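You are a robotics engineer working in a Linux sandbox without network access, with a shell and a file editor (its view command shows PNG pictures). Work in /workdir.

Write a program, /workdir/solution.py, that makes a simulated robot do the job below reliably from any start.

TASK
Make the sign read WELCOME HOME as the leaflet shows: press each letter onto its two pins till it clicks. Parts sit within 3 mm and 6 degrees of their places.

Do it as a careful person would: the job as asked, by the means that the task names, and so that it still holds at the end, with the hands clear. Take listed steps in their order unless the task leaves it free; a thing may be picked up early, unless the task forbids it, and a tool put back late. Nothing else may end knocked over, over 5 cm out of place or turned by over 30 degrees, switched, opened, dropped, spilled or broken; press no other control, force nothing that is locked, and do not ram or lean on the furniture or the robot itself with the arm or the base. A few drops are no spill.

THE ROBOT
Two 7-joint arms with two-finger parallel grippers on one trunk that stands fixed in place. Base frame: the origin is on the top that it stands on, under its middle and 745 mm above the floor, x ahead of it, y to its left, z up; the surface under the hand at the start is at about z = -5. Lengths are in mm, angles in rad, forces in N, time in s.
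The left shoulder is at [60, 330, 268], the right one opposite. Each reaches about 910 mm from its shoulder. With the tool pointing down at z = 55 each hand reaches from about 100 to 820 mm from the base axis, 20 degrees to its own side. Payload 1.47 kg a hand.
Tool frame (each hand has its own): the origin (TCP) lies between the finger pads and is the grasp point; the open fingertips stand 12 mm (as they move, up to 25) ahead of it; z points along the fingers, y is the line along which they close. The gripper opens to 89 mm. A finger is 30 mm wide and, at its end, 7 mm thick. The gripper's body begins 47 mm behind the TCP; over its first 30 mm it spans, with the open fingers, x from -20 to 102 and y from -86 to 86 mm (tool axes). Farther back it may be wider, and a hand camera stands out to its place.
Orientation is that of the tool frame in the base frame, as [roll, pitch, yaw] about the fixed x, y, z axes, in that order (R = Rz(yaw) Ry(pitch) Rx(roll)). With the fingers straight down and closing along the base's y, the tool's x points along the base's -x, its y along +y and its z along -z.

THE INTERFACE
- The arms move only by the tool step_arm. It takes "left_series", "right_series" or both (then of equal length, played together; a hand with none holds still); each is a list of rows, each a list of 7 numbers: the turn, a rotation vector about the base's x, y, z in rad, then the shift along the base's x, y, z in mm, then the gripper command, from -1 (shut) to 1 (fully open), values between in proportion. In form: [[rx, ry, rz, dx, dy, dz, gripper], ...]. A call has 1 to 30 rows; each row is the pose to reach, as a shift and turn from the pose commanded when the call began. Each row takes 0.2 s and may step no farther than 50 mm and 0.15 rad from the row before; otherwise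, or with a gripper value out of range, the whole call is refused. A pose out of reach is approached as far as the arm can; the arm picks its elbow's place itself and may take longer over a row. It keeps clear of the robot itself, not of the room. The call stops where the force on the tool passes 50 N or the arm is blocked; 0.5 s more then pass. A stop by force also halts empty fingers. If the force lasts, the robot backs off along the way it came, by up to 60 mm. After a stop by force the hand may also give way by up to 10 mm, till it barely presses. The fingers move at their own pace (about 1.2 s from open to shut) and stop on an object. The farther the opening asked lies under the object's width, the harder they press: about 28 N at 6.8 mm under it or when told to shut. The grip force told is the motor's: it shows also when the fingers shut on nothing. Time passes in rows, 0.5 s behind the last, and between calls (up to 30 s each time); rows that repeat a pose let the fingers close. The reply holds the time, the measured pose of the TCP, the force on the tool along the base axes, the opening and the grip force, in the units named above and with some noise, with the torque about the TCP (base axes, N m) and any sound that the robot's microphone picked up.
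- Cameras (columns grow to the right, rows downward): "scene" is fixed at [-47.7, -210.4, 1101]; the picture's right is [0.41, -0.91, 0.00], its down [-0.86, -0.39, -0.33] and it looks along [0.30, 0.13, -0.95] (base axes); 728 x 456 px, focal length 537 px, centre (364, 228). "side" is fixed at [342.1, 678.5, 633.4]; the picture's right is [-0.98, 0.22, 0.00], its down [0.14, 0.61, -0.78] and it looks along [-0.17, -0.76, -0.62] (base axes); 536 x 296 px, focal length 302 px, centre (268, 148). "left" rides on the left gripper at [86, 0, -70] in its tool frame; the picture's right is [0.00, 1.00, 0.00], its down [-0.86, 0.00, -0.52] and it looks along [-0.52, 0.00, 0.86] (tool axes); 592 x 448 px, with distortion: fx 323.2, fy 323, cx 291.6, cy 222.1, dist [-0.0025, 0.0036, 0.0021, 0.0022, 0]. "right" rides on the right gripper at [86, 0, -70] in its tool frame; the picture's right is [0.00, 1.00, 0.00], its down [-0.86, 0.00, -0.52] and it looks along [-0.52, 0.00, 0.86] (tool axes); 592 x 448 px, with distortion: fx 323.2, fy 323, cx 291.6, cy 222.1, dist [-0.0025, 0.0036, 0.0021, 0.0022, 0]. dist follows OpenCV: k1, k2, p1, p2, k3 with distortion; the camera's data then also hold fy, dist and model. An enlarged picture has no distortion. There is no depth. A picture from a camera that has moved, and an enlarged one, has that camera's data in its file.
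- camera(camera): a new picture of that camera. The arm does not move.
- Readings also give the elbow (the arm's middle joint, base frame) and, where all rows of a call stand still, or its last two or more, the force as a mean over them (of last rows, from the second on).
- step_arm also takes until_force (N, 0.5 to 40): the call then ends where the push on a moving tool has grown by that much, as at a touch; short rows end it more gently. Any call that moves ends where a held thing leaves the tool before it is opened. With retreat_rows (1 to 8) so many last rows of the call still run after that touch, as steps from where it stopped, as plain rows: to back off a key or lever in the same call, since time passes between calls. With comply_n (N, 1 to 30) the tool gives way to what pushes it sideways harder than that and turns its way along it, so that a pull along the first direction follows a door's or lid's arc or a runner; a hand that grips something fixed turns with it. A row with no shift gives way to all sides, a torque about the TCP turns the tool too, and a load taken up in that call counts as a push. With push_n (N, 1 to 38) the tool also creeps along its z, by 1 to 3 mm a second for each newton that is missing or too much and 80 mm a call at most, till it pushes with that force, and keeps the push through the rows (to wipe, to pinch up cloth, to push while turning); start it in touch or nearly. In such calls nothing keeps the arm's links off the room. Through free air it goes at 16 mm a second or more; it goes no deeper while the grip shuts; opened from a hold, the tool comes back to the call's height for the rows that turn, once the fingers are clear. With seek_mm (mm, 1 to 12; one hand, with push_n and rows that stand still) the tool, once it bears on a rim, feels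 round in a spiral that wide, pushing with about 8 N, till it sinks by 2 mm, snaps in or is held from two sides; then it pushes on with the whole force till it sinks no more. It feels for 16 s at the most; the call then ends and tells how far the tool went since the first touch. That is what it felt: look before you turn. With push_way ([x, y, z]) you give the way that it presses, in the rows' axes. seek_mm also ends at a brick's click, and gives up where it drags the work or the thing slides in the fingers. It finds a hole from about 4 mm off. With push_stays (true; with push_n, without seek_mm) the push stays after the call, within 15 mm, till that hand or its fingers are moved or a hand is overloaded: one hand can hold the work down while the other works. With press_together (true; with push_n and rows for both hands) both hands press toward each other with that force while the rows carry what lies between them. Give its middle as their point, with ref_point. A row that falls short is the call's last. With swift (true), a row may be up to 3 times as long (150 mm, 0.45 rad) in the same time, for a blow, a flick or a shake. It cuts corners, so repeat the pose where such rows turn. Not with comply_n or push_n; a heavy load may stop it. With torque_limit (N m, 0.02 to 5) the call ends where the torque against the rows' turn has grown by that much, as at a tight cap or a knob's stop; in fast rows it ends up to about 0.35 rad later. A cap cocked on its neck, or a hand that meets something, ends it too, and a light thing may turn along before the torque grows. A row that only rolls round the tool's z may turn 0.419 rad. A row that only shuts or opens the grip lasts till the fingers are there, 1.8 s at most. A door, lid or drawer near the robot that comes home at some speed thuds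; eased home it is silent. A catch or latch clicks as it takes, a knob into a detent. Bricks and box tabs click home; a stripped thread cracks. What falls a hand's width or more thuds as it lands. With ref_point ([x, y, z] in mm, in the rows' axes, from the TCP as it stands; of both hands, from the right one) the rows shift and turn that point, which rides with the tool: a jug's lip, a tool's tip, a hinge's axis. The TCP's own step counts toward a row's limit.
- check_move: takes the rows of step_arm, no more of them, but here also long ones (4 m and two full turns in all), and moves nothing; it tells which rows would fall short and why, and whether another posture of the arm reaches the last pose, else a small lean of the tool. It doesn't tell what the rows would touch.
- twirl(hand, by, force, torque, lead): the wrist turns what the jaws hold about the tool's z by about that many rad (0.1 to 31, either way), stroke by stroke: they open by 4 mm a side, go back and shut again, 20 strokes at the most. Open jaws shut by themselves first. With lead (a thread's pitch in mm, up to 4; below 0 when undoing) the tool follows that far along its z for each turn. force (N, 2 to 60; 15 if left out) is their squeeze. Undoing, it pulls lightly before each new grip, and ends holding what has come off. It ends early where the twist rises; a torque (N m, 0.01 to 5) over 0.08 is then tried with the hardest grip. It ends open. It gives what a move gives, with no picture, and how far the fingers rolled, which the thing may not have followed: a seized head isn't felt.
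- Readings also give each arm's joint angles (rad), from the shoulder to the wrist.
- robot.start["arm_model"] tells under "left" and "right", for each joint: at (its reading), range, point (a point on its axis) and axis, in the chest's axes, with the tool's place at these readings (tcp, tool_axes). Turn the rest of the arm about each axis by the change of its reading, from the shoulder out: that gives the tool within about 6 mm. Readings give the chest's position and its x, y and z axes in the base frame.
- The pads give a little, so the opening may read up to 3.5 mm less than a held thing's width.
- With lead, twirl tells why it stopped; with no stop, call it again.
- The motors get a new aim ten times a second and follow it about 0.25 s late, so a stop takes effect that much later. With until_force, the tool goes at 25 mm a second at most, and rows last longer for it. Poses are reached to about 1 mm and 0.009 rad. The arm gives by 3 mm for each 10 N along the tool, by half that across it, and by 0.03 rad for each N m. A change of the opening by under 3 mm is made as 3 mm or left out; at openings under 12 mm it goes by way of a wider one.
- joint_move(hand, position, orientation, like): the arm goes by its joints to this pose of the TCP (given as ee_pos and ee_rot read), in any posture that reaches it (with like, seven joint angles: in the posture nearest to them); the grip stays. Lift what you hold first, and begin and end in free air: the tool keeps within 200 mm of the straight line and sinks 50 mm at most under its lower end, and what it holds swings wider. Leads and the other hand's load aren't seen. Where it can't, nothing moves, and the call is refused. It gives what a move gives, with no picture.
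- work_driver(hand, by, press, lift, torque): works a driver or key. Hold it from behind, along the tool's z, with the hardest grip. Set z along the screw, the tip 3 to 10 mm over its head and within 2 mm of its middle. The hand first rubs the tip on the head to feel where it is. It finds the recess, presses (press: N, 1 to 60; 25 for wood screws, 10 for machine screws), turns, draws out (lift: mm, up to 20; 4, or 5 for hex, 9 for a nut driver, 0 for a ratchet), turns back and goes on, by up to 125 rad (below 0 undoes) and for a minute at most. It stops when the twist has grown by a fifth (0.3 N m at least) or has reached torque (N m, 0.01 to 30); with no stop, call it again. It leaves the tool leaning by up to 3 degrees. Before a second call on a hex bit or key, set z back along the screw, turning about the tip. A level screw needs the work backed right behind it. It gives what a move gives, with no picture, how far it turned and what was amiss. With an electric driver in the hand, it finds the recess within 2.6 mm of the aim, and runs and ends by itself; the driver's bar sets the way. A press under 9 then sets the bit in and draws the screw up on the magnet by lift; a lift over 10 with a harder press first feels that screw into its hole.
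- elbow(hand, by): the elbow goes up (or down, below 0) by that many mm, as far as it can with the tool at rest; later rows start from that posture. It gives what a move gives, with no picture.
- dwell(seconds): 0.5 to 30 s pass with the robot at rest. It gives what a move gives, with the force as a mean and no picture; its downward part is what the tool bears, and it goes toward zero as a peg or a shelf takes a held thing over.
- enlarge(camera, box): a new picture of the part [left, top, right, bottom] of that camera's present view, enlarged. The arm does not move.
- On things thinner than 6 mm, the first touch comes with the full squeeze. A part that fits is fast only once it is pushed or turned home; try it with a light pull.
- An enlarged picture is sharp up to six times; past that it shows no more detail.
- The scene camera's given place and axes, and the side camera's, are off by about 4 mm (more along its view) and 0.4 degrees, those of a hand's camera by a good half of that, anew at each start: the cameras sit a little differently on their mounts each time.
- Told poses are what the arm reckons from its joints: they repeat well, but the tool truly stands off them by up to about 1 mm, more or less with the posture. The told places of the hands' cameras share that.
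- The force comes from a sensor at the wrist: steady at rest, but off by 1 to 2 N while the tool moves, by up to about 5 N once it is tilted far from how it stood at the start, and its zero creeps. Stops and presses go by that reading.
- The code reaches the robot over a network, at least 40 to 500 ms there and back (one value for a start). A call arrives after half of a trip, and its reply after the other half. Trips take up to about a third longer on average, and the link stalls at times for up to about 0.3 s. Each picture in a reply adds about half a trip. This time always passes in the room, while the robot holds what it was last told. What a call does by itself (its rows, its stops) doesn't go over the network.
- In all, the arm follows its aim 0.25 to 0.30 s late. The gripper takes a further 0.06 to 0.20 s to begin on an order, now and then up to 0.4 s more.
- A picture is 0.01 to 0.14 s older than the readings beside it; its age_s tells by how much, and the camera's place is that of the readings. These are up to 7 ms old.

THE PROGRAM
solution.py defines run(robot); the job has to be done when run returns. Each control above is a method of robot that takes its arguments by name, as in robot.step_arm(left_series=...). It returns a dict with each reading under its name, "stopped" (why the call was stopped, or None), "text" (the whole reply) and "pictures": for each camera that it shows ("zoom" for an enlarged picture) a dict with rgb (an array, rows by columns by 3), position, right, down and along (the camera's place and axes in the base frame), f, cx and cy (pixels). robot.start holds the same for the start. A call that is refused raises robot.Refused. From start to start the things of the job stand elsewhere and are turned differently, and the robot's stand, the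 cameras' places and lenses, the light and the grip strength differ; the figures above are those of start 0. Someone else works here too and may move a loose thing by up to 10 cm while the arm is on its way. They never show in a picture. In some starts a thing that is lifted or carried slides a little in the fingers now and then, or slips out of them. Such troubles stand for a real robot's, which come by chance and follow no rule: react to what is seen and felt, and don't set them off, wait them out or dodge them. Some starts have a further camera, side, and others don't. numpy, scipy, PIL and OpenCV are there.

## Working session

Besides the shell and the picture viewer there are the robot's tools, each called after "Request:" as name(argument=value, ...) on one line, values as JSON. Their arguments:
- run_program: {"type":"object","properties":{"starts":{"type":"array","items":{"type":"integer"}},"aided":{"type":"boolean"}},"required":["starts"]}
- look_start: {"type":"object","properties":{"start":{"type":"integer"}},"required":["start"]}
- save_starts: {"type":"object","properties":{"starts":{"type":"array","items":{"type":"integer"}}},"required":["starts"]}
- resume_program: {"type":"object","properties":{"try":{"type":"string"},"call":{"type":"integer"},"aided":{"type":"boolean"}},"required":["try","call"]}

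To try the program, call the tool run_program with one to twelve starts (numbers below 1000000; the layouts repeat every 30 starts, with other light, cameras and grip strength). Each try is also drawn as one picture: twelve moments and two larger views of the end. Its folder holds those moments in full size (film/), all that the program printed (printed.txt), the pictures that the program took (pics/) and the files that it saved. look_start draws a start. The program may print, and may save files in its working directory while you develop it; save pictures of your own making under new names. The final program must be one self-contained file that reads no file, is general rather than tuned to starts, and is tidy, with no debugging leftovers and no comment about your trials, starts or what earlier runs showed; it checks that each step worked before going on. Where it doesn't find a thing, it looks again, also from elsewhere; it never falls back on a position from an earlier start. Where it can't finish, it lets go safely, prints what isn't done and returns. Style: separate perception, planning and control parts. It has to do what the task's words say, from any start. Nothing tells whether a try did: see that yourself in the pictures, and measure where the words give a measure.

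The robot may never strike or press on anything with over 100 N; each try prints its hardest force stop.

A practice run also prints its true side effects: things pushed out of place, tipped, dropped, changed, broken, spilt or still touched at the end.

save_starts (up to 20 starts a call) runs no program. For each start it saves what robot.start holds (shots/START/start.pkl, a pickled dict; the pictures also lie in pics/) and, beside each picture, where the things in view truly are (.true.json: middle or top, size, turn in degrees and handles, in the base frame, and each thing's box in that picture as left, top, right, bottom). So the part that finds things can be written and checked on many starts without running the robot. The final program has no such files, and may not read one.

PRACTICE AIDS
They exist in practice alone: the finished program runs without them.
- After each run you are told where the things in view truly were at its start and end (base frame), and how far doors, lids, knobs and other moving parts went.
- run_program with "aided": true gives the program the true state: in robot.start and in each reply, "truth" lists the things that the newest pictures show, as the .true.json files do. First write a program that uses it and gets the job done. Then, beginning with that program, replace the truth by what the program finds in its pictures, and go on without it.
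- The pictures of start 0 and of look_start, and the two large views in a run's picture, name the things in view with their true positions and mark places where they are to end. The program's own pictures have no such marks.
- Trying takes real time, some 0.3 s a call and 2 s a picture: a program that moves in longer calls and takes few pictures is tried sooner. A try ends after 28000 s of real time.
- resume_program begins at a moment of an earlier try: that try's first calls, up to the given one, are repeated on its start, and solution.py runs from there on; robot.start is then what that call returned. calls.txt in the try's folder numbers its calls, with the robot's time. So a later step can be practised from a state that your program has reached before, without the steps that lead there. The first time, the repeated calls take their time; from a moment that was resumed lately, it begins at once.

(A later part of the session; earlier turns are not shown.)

```bash
cd /workdir; mkdir -p dev; cat > dev/overview.py <<'E'
import pickle,json,glob,numpy as np,cv2
np.set_printoptions(precision=2,suppress=True,linewidth=200)
ims=[]
for s in range(30):
    d=pickle.load(open(f'shots/{s}/start.pkl','rb'))
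    th={}
    for f in glob.glob(f'shots/{s}/pics/*.true.json'):
        for t in json.load(open(f))['things']:
            th[(t['name'],tuple(t['centre']))]=t
    print('==',s,list(d['pictures']),d['left_ee_pos'],d['right_ee_pos'],d['chest position'],d['pictures']['scene']['position'],d['pictures']['scene']['f'],d['pictures']['scene']['rgb'].shape,d['pictures']['left']['f'],d['pictures']['left']['rgb'].shape)
    L=[]
    for t in th.values():
        if 'letter' in t['name']:
            L.append(f"{t['name'][7]}({t['centre'][0]:.0f},{t['centre'][1]:.0f},{t['centre'][2]:.0f};{t['yaw']:.0f};t{t['tilt']};{t['size'][0]:.0f}x{t['size'][1]:.0f}x{t['size'][2]:.0f})")
        else: print('  ',{k:v for k,v in t.items() if k!='box'})
    print('  ',len(L),' '.join(L))
    im=cv2.resize(d['pictures']['scene']['rgb'][...,::-1],(640,400)).copy()
    cv2.putText(im,str(s),(5,25),0,1,(0,0,255),2)
    ims.append(im)
for k in range(0,30,9):
    a=ims[k:k+9]
    while len(a)<9:a.append(a[0]*0)
    cv2.imwrite(f'dev/ov{k}.png',np.vstack([np.hstack(a[i:i+3]) for i in (0,3,6)]))
E
python3 dev/overview.py
```

```text
== 0 ['scene', 'right', 'left', 'side'] [370.1, 128.0, 315.7] [513.3, -293.4, 259.3] [-0.1, 0.1, 268.0] [ -47.7 -210.4 1101. ] 537.1 (456, 728, 3) 323.2 (448, 592, 3)
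   {'name': 'sign board', 'centre': [255.0, -132.0, 8.0], 'size': [440.0, 184.0, 26.0], 'yaw': -99.0, 'tilt': 0, 'foot_top_z': [-5.0, 21.0]}
   {'name': 'sign leaflet', 'centre': [495.0, -215.0, 128.0], 'size': [420.0, 193.0, 265.0], 'yaw': -93.0, 'tilt': 0, 'foot_top_z': [-5.0, 260.0]}
   11 w(108,-456,3;-4;t0;58x50x16) e(95,129,3;-120;t0;36x50x16) l(314,-415,3;153;t0;34x50x16) c(459,63,3;61;t0;44x50x16) o(10,-238,3;-136;t0;44x50x16) m(223,164,3;166;t0;50x50x16) e(183,-525,3;-116;t0;36x50x16) h(308,220,3;116;t0;40x50x16) o(410,273,3;-96;t0;44x50x16) m(153,-608,3;-175;t0;50x50x16) e(486,168,3;-72;t0;36x50x16)
== 1 ['scene', 'right', 'left', 'side'] [356.2, 532.7, 326.0] [462.0, 25.3, 243.1] [0.2, 0.1, 268.2] [  37.5  116.8 1122.5] 518.4 (456, 728, 3) 323.2 (448, 592, 3)
   {'name': 'sign board', 'centre': [335.0, 244.0, 12.0], 'size': [440.0, 184.0, 26.0], 'yaw': 99.0, 'tilt': 0, 'foot_top_z': [-1.0, 25.0]}
   {'name': 'sign leaflet', 'centre': [608.0, 174.0, 132.0], 'size': [420.0, 193.0, 265.0], 'yaw': -89.0, 'tilt': 0, 'foot_top_z': [-1.0, 265.0]}
   10 w(143,28,7;-136;t0;58x50x16) l(229,-113,7;-166;t0;34x50x16) c(562,572,7;-52;t0;44x50x16) o(119,-64,7;126;t0;44x50x16) m(139,222,7;169;t0;50x50x16) e(359,-203,7;-28;t0;36x50x16) h(287,625,7;-172;t0;40x50x16) o(371,537,7;-139;t0;44x50x16) m(469,-178,7;20;t0;50x50x16) e(93,477,7;16;t0;36x50x16)
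== 2 ['scene', 'right', 'left', 'side'] [371.8, 122.2, 341.4] [364.9, -140.8, 316.2] [0.1, 0.1, 268.1] [ 647.6 -109.5 1511.5] 507.4 (456, 728, 3) 323.2 (448, 592, 3)
   {'name': 'sign board', 'centre': [338.0, -63.0, 9.0], 'size': [440.0, 184.0, 26.0], 'yaw': -84.0, 'tilt': 0, 'foot_top_z': [-4.0, 22.0]}
   {'name': 'sign leaflet', 'centre': [586.0, -132.0, 129.0], 'size': [420.0, 193.0, 265.0], 'yaw': -83.0, 'tilt': 0, 'foot_top_z': [-4.0, 262.0]}
   11 w(684,-403,4;167;t0;58x50x16) e(75,199,4;27;t0;36x50x16) l(305,-335,4;-164;t0;34x50x16) c(215,329,4;-13;t0;44x50x16) o(461,-342,4;95;t0;44x50x16) m(92,87,4;26;t0;50x50x16) e(490,-552,4;-38;t0;36x50x16) h(450,270,4;-2;t0;40x50x16) o(447,389,4;-36;t0;44x50x16) m(270,-467,4;-54;t0;50x50x16) e(281,391,4;105;t0;36x50x16)
== 3 ['scene', 'right', 'left', 'side'] [443.4, 261.6, 259.6] [433.9, -162.8, 235.8] [-0.1, -0.1, 268.1] [ -60.4   34.2 1103.2] 626.4 (456, 728, 3) 323.2 (448, 592, 3)
   {'name': 'sign board', 'centre': [320.0, -51.0, 3.0], 'size': [440.0, 184.0, 26.0], 'yaw': -93.0, 'tilt': 0, 'foot_top_z': [-10.0, 16.0]}
   {'name': 'sign leaflet', 'centre': [558.0, -63.0, 123.0], 'size': [420.0, 193.0, 265.0], 'yaw': -92.0, 'tilt': 0, 'foot_top_z': [-10.0, 256.0]}
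   11 w(50,-428,-2;10;t0;58x50x16) e(300,318,-2;7;t0;36x50x16) l(184,-307,-2;140;t0;34x50x16) c(83,123,-2;159;t0;44x50x16) o(48,-102,-2;171;t0;44x50x16) m(476,218,-2;-146;t0;50x50x16) e(237,-535,-2;75;t0;36x50x16) h(95,23,-2;73;t0;40x50x16) o(379,265,-2;-139;t0;44x50x16) m(31,-204,-2;22;t0;50x50x16) e(251,402,-2;-145;t0;36x50x16)
== 4 ['scene', 'right', 'left', 'side'] [439.9, 144.4, 276.8] [479.0, -331.4, 273.2] [-0.0, -0.1, 267.8] [  53.   -96.7 1134.3] 424.3 (456, 728, 3) 323.2 (448, 592, 3)
   {'name': 'sign board', 'centre': [337.0, -90.0, 8.0], 'size': [440.0, 184.0, 26.0], 'yaw': -89.0, 'tilt': 0, 'foot_top_z': [-5.0, 21.0]}
   {'name': 'sign leaflet', 'centre': [621.0, -74.0, 127.0], 'size': [420.0, 193.0, 265.0], 'yaw': -89.0, 'tilt': 0, 'foot_top_z': [-5.0, 260.0]}
   11 w(436,-373,3;-95;t0;58x50x16) e(191,190,3;-116;t0;36x50x16) l(479,-271,3;26;t0;34x50x16) c(355,244,3;32;t0;44x50x16) o(330,-439,3;100;t0;44x50x16) m(176,35,3;134;t0;50x50x16) e(564,-370,3;-22;t0;36x50x16) h(473,239,3;-17;t0;40x50x16) o(97,210,3;117;t0;44x50x16) m(320,-579,3;-88;t0;50x50x16) e(189,269,3;-54;t0;36x50x16)
== 5 ['scene', 'right', 'left', 'side'] [388.1, 54.4, 325.9] [109.7, -619.5, 311.3] [0.1, 0.1, 268.0] [ 204.9 -580.3 1464.4] 539.1 (456, 728, 3) 323.2 (448, 592, 3)
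   {'name': 'sign board', 'centre': [370.0, -126.0, 7.0], 'size': [440.0, 184.0, 26.0], 'yaw': -89.0, 'tilt': 0, 'foot_top_z': [-6.0, 20.0]}
   {'name': 'sign leaflet', 'centre': [603.0, -163.0, 127.0], 'size': [420.0, 193.0, 265.0], 'yaw': -95.0, 'tilt': 0, 'foot_top_z': [-6.0, 259.0]}
   11 w(334,-486,2;-30;t0;58x50x16) e(448,158,2;67;t0;36x50x16) l(462,-414,2;-60;t0;34x50x16) c(341,384,2;130;t0;44x50x16) o(213,-399,2;71;t0;44x50x16) m(209,-16,2;-56;t0;50x50x16) e(260,-625,2;170;t0;36x50x16) h(267,181,2;-147;t0;40x50x16) o(199,94,2;-44;t0;44x50x16) m(133,-464,2;-82;t0;50x50x16) e(416,300,2;-178;t0;36x50x16)
== 6 ['scene', 'right', 'left', 'side'] [384.6, 75.9, 286.4] [352.3, -170.7, 323.9] [-0.1, 0.1, 268.0] [ 555.    84.5 1082.5] 490.8 (456, 728, 3) 323.2 (448, 592, 3)
   {'name': 'sign board', 'centre': [324.0, -142.0, 10.0], 'size': [440.0, 184.0, 26.0], 'yaw': -87.0, 'tilt': 0, 'foot_top_z': [-3.0, 23.0]}
   {'name': 'sign leaflet', 'centre': [611.0, -144.0, 129.0], 'size': [420.0, 193.0, 265.0], 'yaw': -85.0, 'tilt': 0, 'foot_top_z': [-3.0, 262.0]}
   11 w(333,-513,5;-110;t0;58x50x16) e(366,248,5;40;t0;36x50x16) l(474,-195,5;117;t0;34x50x16) c(590,225,5;168;t0;44x50x16) o(153,-290,5;19;t0;44x50x16) m(463,-91,5;102;t0;50x50x16) e(263,-430,5;-170;t0;36x50x16) h(134,-99,5;159;t0;40x50x16) o(332,329,5;-11;t0;44x50x16) m(456,-454,5;146;t0;50x50x16) e(229,155,5;-115;t0;36x50x16)
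== 7 ['scene', 'right', 'left', 'side'] [189.5, 709.3, 339.4] [389.6, 39.6, 321.5] [-0.1, 0.1, 267.9] [-101.1    4.5  783.1] 370.7 (456, 728, 3) 323.2 (448, 592, 3)
   {'name': 'sign board', 'centre': [292.0, 90.0, 4.0], 'size': [440.0, 184.0, 26.0], 'yaw': -87.0, 'tilt': 0, 'foot_top_z': [-9.0, 17.0]}
   {'name': 'sign leaflet', 'centre': [551.0, 69.0, 123.0], 'size': [420.0, 193.0, 265.0], 'yaw': -87.0, 'tilt': 0, 'foot_top_z': [-9.0, 256.0]}
   11 w(60,-99,-1;-51;t0;58x50x16) e(10,430,-1;170;t0;36x50x16) l(478,-244,-1;169;t0;34x50x16) c(427,386,-1;120;t0;44x50x16) o(104,87,-1;-5;t0;44x50x16) m(310,439,-1;-172;t0;50x50x16) e(56,-186,-1;23;t0;36x50x16) h(200,359,-1;67;t0;40x50x16) o(317,531,-1;149;t0;44x50x16) m(347,-409,-1;8;t0;50x50x16) e(125,439,-1;77;t0;36x50x16)
== 8 ['scene', 'right', 'left', 'side'] [369.4, 129.5, 327.1] [382.1, -260.6, 343.9] [0.1, 0.1, 268.0] [ -65.4  -62.6 1093.3] 626.4 (456, 728, 3) 323.2 (448, 592, 3)
   {'name': 'sign board', 'centre': [345.0, -158.0, 9.0], 'size': [440.0, 184.0, 26.0], 'yaw': 82.0, 'tilt': 0, 'foot_top_z': [-4.0, 22.0]}
   {'name': 'sign leaflet', 'centre': [576.0, -171.0, 129.0], 'size': [420.0, 193.0, 265.0], 'yaw': -95.0, 'tilt': 0, 'foot_top_z': [-4.0, 261.0]}
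   11 w(86,-216,4;3;t0;58x50x16) e(158,-66,4;16;t0;36x50x16) l(212,-467,4;-35;t0;34x50x16) c(328,242,4;86;t0;44x50x16) o(77,-513,4;-141;t0;44x50x16) m(506,304,4;-127;t0;50x50x16) e(464,-465,4;-91;t0;36x50x16) h(421,131,4;-127;t0;40x50x16) o(485,196,4;85;t0;44x50x16) m(284,-549,4;59;t0;50x50x16) e(197,143,4;48;t0;36x50x16)
== 9 ['scene', 'right', 'left', 'side'] [458.3, 65.0, 252.7] [412.3, -293.8, 308.0] [0.0, -0.1, 268.0] [ 572.1 -249.7 1111.2] 398.0 (456, 728, 3) 323.2 (448, 592, 3)
   {'name': 'sign board', 'centre': [310.0, -119.0, 3.0], 'size': [440.0, 184.0, 26.0], 'yaw': -47.0, 'tilt': 0, 'foot_top_z': [-10.0, 16.0]}
   {'name': 'sign leaflet', 'centre': [498.0, 44.0, 123.0], 'size': [420.0, 193.0, 265.0], 'yaw': -45.0, 'tilt': 0, 'foot_top_z': [-10.0, 255.0]}
   11 w(453,-464,-2;144;t0;58x50x16) e(-129,-120,-2;-85;t0;36x50x16) l(557,-254,-2;-74;t0;34x50x16) c(257,174,-2;69;t0;44x50x16) o(642,-336,-2;133;t0;44x50x16) m(135,180,-2;-3;t0;50x50x16) e(309,-430,-2;-121;t0;36x50x16) h(299,243,-2;-136;t0;40x50x16) o(104,47,-2;-44;t0;44x50x16) m(732,-353,-2;38;t0;50x50x16) e(6,-112,-2;-72;t0;36x50x16)
== 10 ['scene', 'right', 'left', 'side'] [352.4, 299.2, 335.5] [462.6, 5.0, 328.2] [-0.0, 0.0, 268.0] [  38.2  -49.4 1056.4] 445.8 (456, 728, 3) 323.2 (448, 592, 3)
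   {'name': 'sign board', 'centre': [328.0, 56.0, 5.0], 'size': [440.0, 184.0, 26.0], 'yaw': -84.0, 'tilt': 0, 'foot_top_z': [-8.0, 18.0]}
   {'name': 'sign leaflet', 'centre': [606.0, -33.0, 125.0], 'size': [420.0, 193.0, 265.0], 'yaw': -84.0, 'tilt': 0, 'foot_top_z': [-8.0, 257.0]}
   11 w(109,-139,0;41;t0;58x50x16) e(168,51,0;170;t0;36x50x16) l(372,-254,0;97;t0;34x50x16) c(473,363,0;-33;t0;44x50x16) o(193,-314,0;-72;t0;44x50x16) m(220,400,0;15;t0;50x50x16) e(155,-236,0;-36;t0;36x50x16) h(232,318,0;143;t0;40x50x16) o(567,442,0;10;t0;44x50x16) m(286,-358,0;166;t0;50x50x16) e(240,484,0;-178;t0;36x50x16)
== 11 ['scene', 'right', 'left', 'side'] [461.8, -28.5, 317.8] [68.4, -730.3, 327.9] [0.1, -0.1, 268.1] [ 499.  -379.7 1147.4] 530.7 (456, 728, 3) 323.2 (448, 592, 3)
   {'name': 'sign board', 'centre': [263.0, -239.0, 11.0], 'size': [440.0, 184.0, 26.0], 'yaw': -96.0, 'tilt': 0, 'foot_top_z': [-2.0, 24.0]}
   {'name': 'sign leaflet', 'centre': [563.0, -299.0, 130.0], 'size': [420.0, 193.0, 265.0], 'yaw': -96.0, 'tilt': 0, 'foot_top_z': [-2.0, 263.0]}
   11 w(340,-741,6;82;t0;58x50x16) e(49,-172,6;57;t0;36x50x16) l(39,-652,6;-130;t0;34x50x16) c(343,187,6;24;t0;44x50x16) o(80,-466,6;-48;t0;44x50x16) m(122,-16,6;-131;t0;50x50x16) e(212,-538,6;-84;t0;36x50x16) h(394,-307,6;72;t0;40x50x16) o(421,-199,6;-67;t0;44x50x16) m(416,-635,6;43;t0;50x50x16) e(225,210,6;134;t0;36x50x16)
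== 12 ['scene', 'right', 'left', 'side'] [462.9, 5.8, 311.5] [426.9, -455.1, 275.2] [-0.1, -0.1, 268.0] [ 485.6 -554.3 1462.2] 522.4 (456, 728, 3) 323.2 (448, 592, 3)
   {'name': 'sign board', 'centre': [374.0, -185.0, 4.0], 'size': [440.0, 184.0, 26.0], 'yaw': -84.0, 'tilt': 0, 'foot_top_z': [-9.0, 17.0]}
   {'name': 'sign leaflet', 'centre': [603.0, -158.0, 124.0], 'size': [420.0, 193.0, 265.0], 'yaw': -81.0, 'tilt': 0, 'foot_top_z': [-9.0, 256.0]}
   11 w(276,-486,-1;110;t0;58x50x16) e(286,148,-1;103;t0;36x50x16) l(386,-493,-1;56;t0;34x50x16) c(451,152,-1;-95;t0;44x50x16) o(134,-185,-1;43;t0;44x50x16) m(230,69,-1;96;t0;50x50x16) e(577,-535,-1;-2;t0;36x50x16) h(377,96,-1;145;t0;40x50x16) o(135,196,-1;-49;t0;44x50x16) m(218,-600,-1;-70;t0;50x50x16) e(558,252,-1;173;t0;36x50x16)
== 13 ['scene', 'right', 'left', 'side'] [377.8, 103.3, 291.8] [404.7, -224.6, 313.1] [-0.1, -0.1, 268.0] [-117.9 -341.3 1096. ] 552.6 (456, 728, 3) 323.2 (448, 592, 3)
   {'name': 'sign board', 'centre': [215.0, -18.0, 11.0], 'size': [440.0, 184.0, 26.0], 'yaw': -88.0, 'tilt': 0, 'foot_top_z': [-2.0, 24.0]}
   {'name': 'sign leaflet', 'centre': [500.0, -18.0, 131.0], 'size': [420.0, 193.0, 265.0], 'yaw': -88.0, 'tilt': 0, 'foot_top_z': [-2.0, 264.0]}
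   10 w(266,-441,6;46;t0;58x50x16) e(181,340,6;-100;t0;36x50x16) l(366,-142,6;91;t0;34x50x16) c(182,428,6;96;t0;44x50x16) m(70,-152,6;20;t0;50x50x16) e(-37,-220,6;-158;t0;36x50x16) h(400,392,6;-24;t0;40x50x16) o(260,286,6;12;t0;44x50x16) m(235,-325,6;-146;t0;50x50x16) e(173,252,6;168;t0;36x50x16)
== 14 ['scene', 'right', 'left', 'side'] [453.8, 89.5, 261.1] [396.8, -387.3, 284.4] [0.1, 0.2, 267.9] [ 584.4  279.1 1448.7] 596.2 (456, 728, 3) 323.2 (448, 592, 3)
   {'name': 'sign board', 'centre': [316.0, -111.0, 13.0], 'size': [440.0, 184.0, 26.0], 'yaw': -91.0, 'tilt': 0, 'foot_top_z': [0.0, 26.0]}
   {'name': 'sign leaflet', 'centre': [615.0, -128.0, 132.0], 'size': [420.0, 193.0, 265.0], 'yaw': -89.0, 'tilt': 0, 'foot_top_z': [0.0, 265.0]}
   11 w(102,-490,8;8;t0;58x50x16) e(456,317,8;29;t0;36x50x16) l(366,-388,8;170;t0;34x50x16) c(347,283,8;-179;t0;44x50x16) o(48,-210,8;79;t0;44x50x16) m(102,-70,8;138;t0;50x50x16) e(496,-517,8;-33;t0;36x50x16) h(452,82,8;180;t0;40x50x16) o(432,212,8;153;t0;44x50x16) m(274,-507,8;18;t0;50x50x16) e(247,155,8;-60;t0;36x50x16)
== 15 ['scene', 'right', 'left', 'side'] [462.0, 20.1, 323.2] [514.3, -412.7, 289.7] [0.1, 0.1, 268.0] [  44.8 -103.2 1176.3] 515.9 (456, 728, 3) 323.2 (448, 592, 3)
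   {'name': 'sign board', 'centre': [338.0, -179.0, 4.0], 'size': [440.0, 184.0, 26.0], 'yaw': -86.0, 'tilt': 0, 'foot_top_z': [-9.0, 17.0]}
   {'name': 'sign leaflet', 'centre': [641.0, -165.0, 124.0], 'size': [420.0, 193.0, 265.0], 'yaw': -86.0, 'tilt': 0, 'foot_top_z': [-9.0, 257.0]}
   11 w(559,-466,-1;-15;t0;58x50x16) e(482,-45,-1;-170;t0;36x50x16) l(461,-498,-1;133;t0;34x50x16) c(363,156,-1;154;t0;44x50x16) o(675,-523,-1;4;t0;44x50x16) m(155,-36,-1;138;t0;50x50x16) e(218,-479,-1;-13;t0;36x50x16) h(121,211,-1;-114;t0;40x50x16) o(570,241,-1;127;t0;44x50x16) m(319,-535,-1;-96;t0;50x50x16) e(234,166,-1;-58;t0;36x50x16)
== 16 ['scene', 'right', 'left', 'side'] [427.4, 177.5, 260.1] [364.6, -142.8, 339.2] [-0.0, -0.2, 268.0] [ 591.6  236.6 1098.4] 460.1 (456, 728, 3) 323.2 (448, 592, 3)
   {'name': 'sign board', 'centre': [293.0, -57.0, 12.0], 'size': [440.0, 184.0, 26.0], 'yaw': 95.0, 'tilt': 0, 'foot_top_z': [-1.0, 25.0]}
   {'name': 'sign leaflet', 'centre': [611.0, -48.0, 132.0], 'size': [420.0, 193.0, 265.0], 'yaw': -87.0, 'tilt': 0, 'foot_top_z': [-1.0, 265.0]}
   11 w(236,-558,7;121;t0;58x50x16) e(26,155,7;-101;t0;36x50x16) l(377,-518,7;76;t0;34x50x16) c(421,221,7;148;t0;44x50x16) o(154,-417,7;-42;t0;44x50x16) m(567,289,7;-109;t0;50x50x16) e(667,-383,7;89;t0;36x50x16) h(292,218,7;-6;t0;40x50x16) o(458,419,7;-87;t0;44x50x16) m(461,-126,7;159;t0;50x50x16) e(377,320,7;80;t0;36x50x16)
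== 17 ['scene', 'right', 'left', 'side'] [470.4, 253.1, 246.8] [451.7, -100.2, 258.8] [-0.2, -0.1, 268.0] [ 118.7   49.8 1111.7] 626.4 (456, 728, 3) 323.2 (448, 592, 3)
   {'name': 'sign board', 'centre': [315.0, -13.0, 10.0], 'size': [440.0, 184.0, 26.0], 'yaw': -95.0, 'tilt': 0, 'foot_top_z': [-3.0, 23.0]}
   {'name': 'sign leaflet', 'centre': [603.0, 17.0, 130.0], 'size': [420.0, 193.0, 265.0], 'yaw': -90.0, 'tilt': 0, 'foot_top_z': [-3.0, 262.0]}
   11 w(282,-367,5;-81;t0;58x50x16) e(525,329,5;34;t0;36x50x16) l(517,-284,5;-3;t0;34x50x16) c(302,309,5;35;t0;44x50x16) o(128,-255,5;-18;t0;44x50x16) m(411,347,5;158;t0;50x50x16) e(378,-294,5;166;t0;36x50x16) h(103,197,5;126;t0;40x50x16) o(187,295,5;156;t0;44x50x16) m(429,-380,5;163;t0;50x50x16) e(150,393,5;168;t0;36x50x16)
== 18 ['scene', 'right', 'left', 'side'] [428.9, 357.1, 246.0] [461.1, -33.7, 253.0] [0.1, -0.0, 267.9] [ -65.7  200.7 1099.3] 626.4 (456, 728, 3) 323.2 (448, 592, 3)
   {'name': 'sign board', 'centre': [347.0, 8.0, 11.0], 'size': [440.0, 184.0, 26.0], 'yaw': -86.0, 'tilt': 0, 'foot_top_z': [-2.0, 24.0]}
   {'name': 'sign leaflet', 'centre': [555.0, 50.0, 131.0], 'size': [420.0, 193.0, 265.0], 'yaw': -87.0, 'tilt': 0, 'foot_top_z': [-2.0, 263.0]}
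   11 w(499,-387,6;-149;t0;58x50x16) e(356,296,6;86;t0;36x50x16) l(212,-124,6;179;t0;34x50x16) c(162,436,6;124;t0;44x50x16) o(283,-355,6;-89;t0;44x50x16) m(252,286,6;-19;t0;50x50x16) e(555,-203,6;-72;t0;36x50x16) h(461,296,6;-76;t0;40x50x16) o(308,378,6;32;t0;44x50x16) m(151,-24,6;-47;t0;50x50x16) e(46,144,6;-8;t0;36x50x16)
== 19 ['scene', 'right', 'left', 'side'] [360.0, 154.2, 329.9] [569.7, -304.7, 251.7] [-0.2, -0.0, 268.0] [   2.3 -209.8 1105.7] 617.6 (456, 728, 3) 323.2 (448, 592, 3)
   {'name': 'sign board', 'centre': [341.0, -91.0, 12.0], 'size': [440.0, 184.0, 26.0], 'yaw': -88.0, 'tilt': 0, 'foot_top_z': [-1.0, 25.0]}
   {'name': 'sign leaflet', 'centre': [564.0, -97.0, 131.0], 'size': [420.0, 193.0, 265.0], 'yaw': -88.0, 'tilt': 0, 'foot_top_z': [-1.0, 264.0]}
   11 w(278,-385,7;-74;t0;58x50x16) e(166,41,7;57;t0;36x50x16) l(409,-365,7;-69;t0;34x50x16) c(410,249,7;23;t0;44x50x16) o(132,-93,7;154;t0;44x50x16) m(216,229,7;-38;t0;50x50x16) e(333,-564,7;-40;t0;36x50x16) h(494,195,7;-163;t0;40x50x16) o(321,245,7;-67;t0;44x50x16) m(424,-469,7;-45;t0;50x50x16) e(650,170,7;-170;t0;36x50x16)
== 20 ['scene', 'right', 'left', 'side'] [429.3, 173.0, 289.3] [360.5, -154.3, 333.1] [0.2, -0.1, 268.0] [-103.1  -18.6  783.7] 357.8 (456, 728, 3) 323.2 (448, 592, 3)
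   {'name': 'sign board', 'centre': [310.0, -73.0, 9.0], 'size': [440.0, 184.0, 26.0], 'yaw': -95.0, 'tilt': 0, 'foot_top_z': [-4.0, 22.0]}
   {'name': 'sign leaflet', 'centre': [561.0, -131.0, 129.0], 'size': [420.0, 193.0, 265.0], 'yaw': -88.0, 'tilt': 0, 'foot_top_z': [-4.0, 262.0]}
   11 w(203,-393,4;109;t0;58x50x16) e(460,351,4;-101;t0;36x50x16) l(384,-434,4;33;t0;34x50x16) c(405,229,4;89;t0;44x50x16) o(56,-521,4;-37;t0;44x50x16) m(190,216,4;93;t0;50x50x16) e(284,-367,4;-43;t0;36x50x16) h(68,84,4;-59;t0;40x50x16) o(250,365,4;-36;t0;44x50x16) m(323,-525,4;-161;t0;50x50x16) e(273,276,4;157;t0;36x50x16)
== 21 ['scene', 'right', 'left', 'side'] [462.6, -15.1, 337.2] [449.8, -456.1, 279.4] [-0.1, -0.2, 267.9] [  14.1   32.5 1136.7] 626.4 (456, 728, 3) 323.2 (448, 592, 3)
   {'name': 'sign board', 'centre': [364.0, -218.0, 4.0], 'size': [440.0, 184.0, 26.0], 'yaw': -93.0, 'tilt': 0, 'foot_top_z': [-9.0, 17.0]}
   {'name': 'sign leaflet', 'centre': [580.0, -143.0, 124.0], 'size': [420.0, 193.0, 265.0], 'yaw': -92.0, 'tilt': 0, 'foot_top_z': [-9.0, 256.0]}
   11 w(140,-468,-1;69;t0;58x50x16) e(300,162,-1;119;t0;36x50x16) l(500,-532,-1;30;t0;34x50x16) c(584,135,-1;49;t0;44x50x16) o(373,-521,-1;40;t0;44x50x16) m(141,-30,-1;-132;t0;50x50x16) e(40,-234,-1;-45;t0;36x50x16) h(296,352,-1;-16;t0;40x50x16) o(376,95,-1;12;t0;44x50x16) m(259,-583,-1;-118;t0;50x50x16) e(344,243,-1;125;t0;36x50x16)
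== 22 ['scene', 'right', 'left', 'side'] [371.7, 123.4, 317.0] [415.2, -203.3, 303.4] [-0.0, 0.0, 267.8] [ -11.5 -154.9 1090.4] 626.1 (456, 728, 3) 323.2 (448, 592, 3)
   {'name': 'sign board', 'centre': [305.0, -66.0, 5.0], 'size': [440.0, 184.0, 26.0], 'yaw': -89.0, 'tilt': 0, 'foot_top_z': [-8.0, 18.0]}
   {'name': 'sign leaflet', 'centre': [597.0, -124.0, 124.0], 'size': [420.0, 193.0, 265.0], 'yaw': -93.0, 'tilt': 0, 'foot_top_z': [-8.0, 257.0]}
   11 w(319,-515,0;141;t0;58x50x16) e(110,-87,0;157;t0;36x50x16) l(440,-256,0;-17;t0;34x50x16) c(409,227,0;-26;t0;44x50x16) o(240,-423,0;98;t0;44x50x16) m(527,168,0;-8;t0;50x50x16) e(352,-427,0;15;t0;36x50x16) h(529,330,0;-7;t0;40x50x16) o(267,215,0;71;t0;44x50x16) m(544,-413,0;86;t0;50x50x16) e(246,395,0;-77;t0;36x50x16)
== 23 ['scene', 'right', 'left', 'side'] [409.9, 282.5, 274.8] [462.0, -20.9, 262.2] [0.0, -0.0, 267.9] [-148.1   21.8 1098.5] 622.8 (456, 728, 3) 323.2 (448, 592, 3)
   {'name': 'sign board', 'centre': [334.0, 19.0, 8.0], 'size': [440.0, 184.0, 26.0], 'yaw': -88.0, 'tilt': 0, 'foot_top_z': [-5.0, 21.0]}
   {'name': 'sign leaflet', 'centre': [578.0, 0.0, 128.0], 'size': [420.0, 193.0, 265.0], 'yaw': -87.0, 'tilt': 0, 'foot_top_z': [-5.0, 261.0]}
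   11 w(571,-323,3;-168;t0;58x50x16) e(179,19,3;132;t0;36x50x16) l(153,-128,3;-53;t0;34x50x16) c(383,348,3;91;t0;44x50x16) o(440,-352,3;36;t0;44x50x16) m(298,297,3;-151;t0;50x50x16) e(226,-346,3;36;t0;36x50x16) h(29,133,3;149;t0;40x50x16) o(517,274,3;-18;t0;44x50x16) m(164,-432,3;36;t0;50x50x16) e(380,480,3;43;t0;36x50x16)
== 24 ['scene', 'right', 'left', 'side'] [418.2, 199.6, 290.8] [408.5, -217.7, 329.8] [-0.0, -0.0, 268.0] [  -2.  -338.1 1095.6] 522.7 (456, 728, 3) 323.2 (448, 592, 3)
   {'name': 'sign board', 'centre': [259.0, -62.0, 9.0], 'size': [440.0, 184.0, 26.0], 'yaw': -87.0, 'tilt': 0, 'foot_top_z': [-4.0, 22.0]}
   {'name': 'sign leaflet', 'centre': [543.0, -28.0, 128.0], 'size': [420.0, 193.0, 265.0], 'yaw': -87.0, 'tilt': 0, 'foot_top_z': [-4.0, 261.0]}
   10 w(31,-146,4;118;t0;58x50x16) e(394,77,4;45;t0;36x50x16) l(556,-348,4;-90;t0;34x50x16) c(264,277,4;27;t0;44x50x16) o(352,-382,4;-74;t0;44x50x16) m(57,182,4;171;t0;50x50x16) h(397,396,4;2;t0;40x50x16) o(403,225,4;129;t0;44x50x16) m(224,-457,4;-114;t0;50x50x16) e(140,235,4;94;t0;36x50x16)
== 25 ['scene', 'right', 'left', 'side'] [354.1, 167.2, 329.5] [375.6, -109.7, 322.7] [-0.1, 0.0, 268.0] [ -79.5 -103.2 1183.2] 626.4 (456, 728, 3) 323.2 (448, 592, 3)
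   {'name': 'sign board', 'centre': [231.0, -98.0, 8.0], 'size': [440.0, 184.0, 26.0], 'yaw': 88.0, 'tilt': 0, 'foot_top_z': [-5.0, 21.0]}
   {'name': 'sign leaflet', 'centre': [585.0, -124.0, 128.0], 'size': [420.0, 193.0, 265.0], 'yaw': -85.0, 'tilt': 0, 'foot_top_z': [-5.0, 261.0]}
   11 w(465,-524,3;-24;t0;58x50x16) e(346,182,3;-23;t0;36x50x16) l(391,-186,3;23;t0;34x50x16) c(464,191,3;-104;t0;44x50x16) o(436,-280,3;86;t0;44x50x16) m(18,102,3;173;t0;50x50x16) e(435,-425,3;-12;t0;36x50x16) h(318,360,3;-12;t0;40x50x16) o(222,332,3;147;t0;44x50x16) m(189,-419,3;170;t0;50x50x16) e(546,299,3;-159;t0;36x50x16)
== 26 ['scene', 'right', 'left', 'side'] [462.5, -0.6, 287.3] [382.4, -504.6, 346.9] [0.0, -0.2, 267.9] [ 647.7   54.9 1434.5] 626.4 (456, 728, 3) 323.2 (448, 592, 3)
   {'name': 'sign board', 'centre': [308.0, -124.0, 11.0], 'size': [440.0, 184.0, 26.0], 'yaw': -93.0, 'tilt': 0, 'foot_top_z': [-2.0, 24.0]}
   {'name': 'sign leaflet', 'centre': [605.0, -130.0, 131.0], 'size': [420.0, 193.0, 265.0], 'yaw': -95.0, 'tilt': 0, 'foot_top_z': [-2.0, 264.0]}
   11 w(221,-409,6;86;t0;58x50x16) e(323,174,6;34;t0;36x50x16) l(166,-491,6;-45;t0;34x50x16) c(469,230,6;41;t0;44x50x16) o(384,-435,6;-26;t0;44x50x16) m(133,-105,6;-12;t0;50x50x16) e(251,-514,6;168;t0;36x50x16) h(473,-20,6;-16;t0;40x50x16) o(171,128,6;73;t0;44x50x16) m(145,-247,6;-172;t0;50x50x16) e(493,333,6;-53;t0;36x50x16)
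== 27 ['scene', 'right', 'left', 'side'] [443.9, 131.3, 290.3] [443.6, -297.2, 261.1] [0.1, 0.1, 268.3] [-94.6 -10.4 789.5] 293.8 (456, 728, 3) 323.2 (448, 592, 3)
   {'name': 'sign board', 'centre': [313.0, -165.0, 11.0], 'size': [440.0, 184.0, 26.0], 'yaw': -81.0, 'tilt': 0, 'foot_top_z': [-2.0, 24.0]}
   {'name': 'sign leaflet', 'centre': [629.0, -121.0, 130.0], 'size': [420.0, 193.0, 265.0], 'yaw': -86.0, 'tilt': 0, 'foot_top_z': [-2.0, 263.0]}
   11 w(221,-508,6;39;t0;58x50x16) e(123,213,6;-117;t0;36x50x16) l(507,-386,6;-69;t0;34x50x16) c(462,-77,6;-160;t0;44x50x16) o(614,-432,6;-20;t0;44x50x16) m(389,160,6;135;t0;50x50x16) e(396,-467,6;-174;t0;36x50x16) h(129,120,6;-17;t0;40x50x16) o(463,319,6;-167;t0;44x50x16) m(299,-461,6;176;t0;50x50x16) e(266,251,6;170;t0;36x50x16)
== 28 ['scene', 'right', 'left', 'side'] [401.0, 231.3, 304.6] [445.4, -125.6, 254.6] [0.1, -0.1, 268.0] [ -32.5  116.9 1152.3] 626.4 (456, 728, 3) 323.2 (448, 592, 3)
   {'name': 'sign board', 'centre': [264.0, 14.0, 12.0], 'size': [440.0, 184.0, 26.0], 'yaw': -92.0, 'tilt': 0, 'foot_top_z': [-1.0, 25.0]}
   {'name': 'sign leaflet', 'centre': [573.0, -39.0, 132.0], 'size': [420.0, 193.0, 265.0], 'yaw': -94.0, 'tilt': 0, 'foot_top_z': [-1.0, 265.0]}
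   11 w(376,-341,7;-117;t0;58x50x16) e(387,345,7;42;t0;36x50x16) l(361,-453,7;-94;t0;34x50x16) c(177,322,7;15;t0;44x50x16) o(347,-264,7;83;t0;44x50x16) m(331,488,7;-141;t0;50x50x16) e(-23,-230,7;-164;t0;36x50x16) h(414,40,7;36;t0;40x50x16) o(474,297,7;-3;t0;44x50x16) m(163,-351,7;-81;t0;50x50x16) e(197,447,7;-4;t0;36x50x16)
== 29 ['scene', 'right', 'left', 'side'] [349.4, 175.9, 326.9] [375.2, -112.4, 336.1] [0.0, -0.0, 268.0] [-95.6  -3.3 787.8] 330.5 (456, 728, 3) 323.2 (448, 592, 3)
   {'name': 'sign board', 'centre': [330.0, -56.0, 10.0], 'size': [440.0, 184.0, 26.0], 'yaw': -84.0, 'tilt': 0, 'foot_top_z': [-3.0, 23.0]}
   {'name': 'sign leaflet', 'centre': [624.0, -9.0, 130.0], 'size': [420.0, 193.0, 265.0], 'yaw': -84.0, 'tilt': 0, 'foot_top_z': [-3.0, 263.0]}
   11 w(226,-402,5;-117;t0;58x50x16) e(294,356,5;-178;t0;36x50x16) l(519,-406,5;-100;t0;34x50x16) c(154,185,5;18;t0;44x50x16) o(470,-561,5;-90;t0;44x50x16) m(467,411,5;82;t0;50x50x16) e(447,-334,5;163;t0;36x50x16) h(475,-90,5;-47;t0;40x50x16) o(347,221,5;-76;t0;44x50x16) m(374,-556,5;-175;t0;50x50x16) e(445,326,5;115;t0;36x50x16)
```

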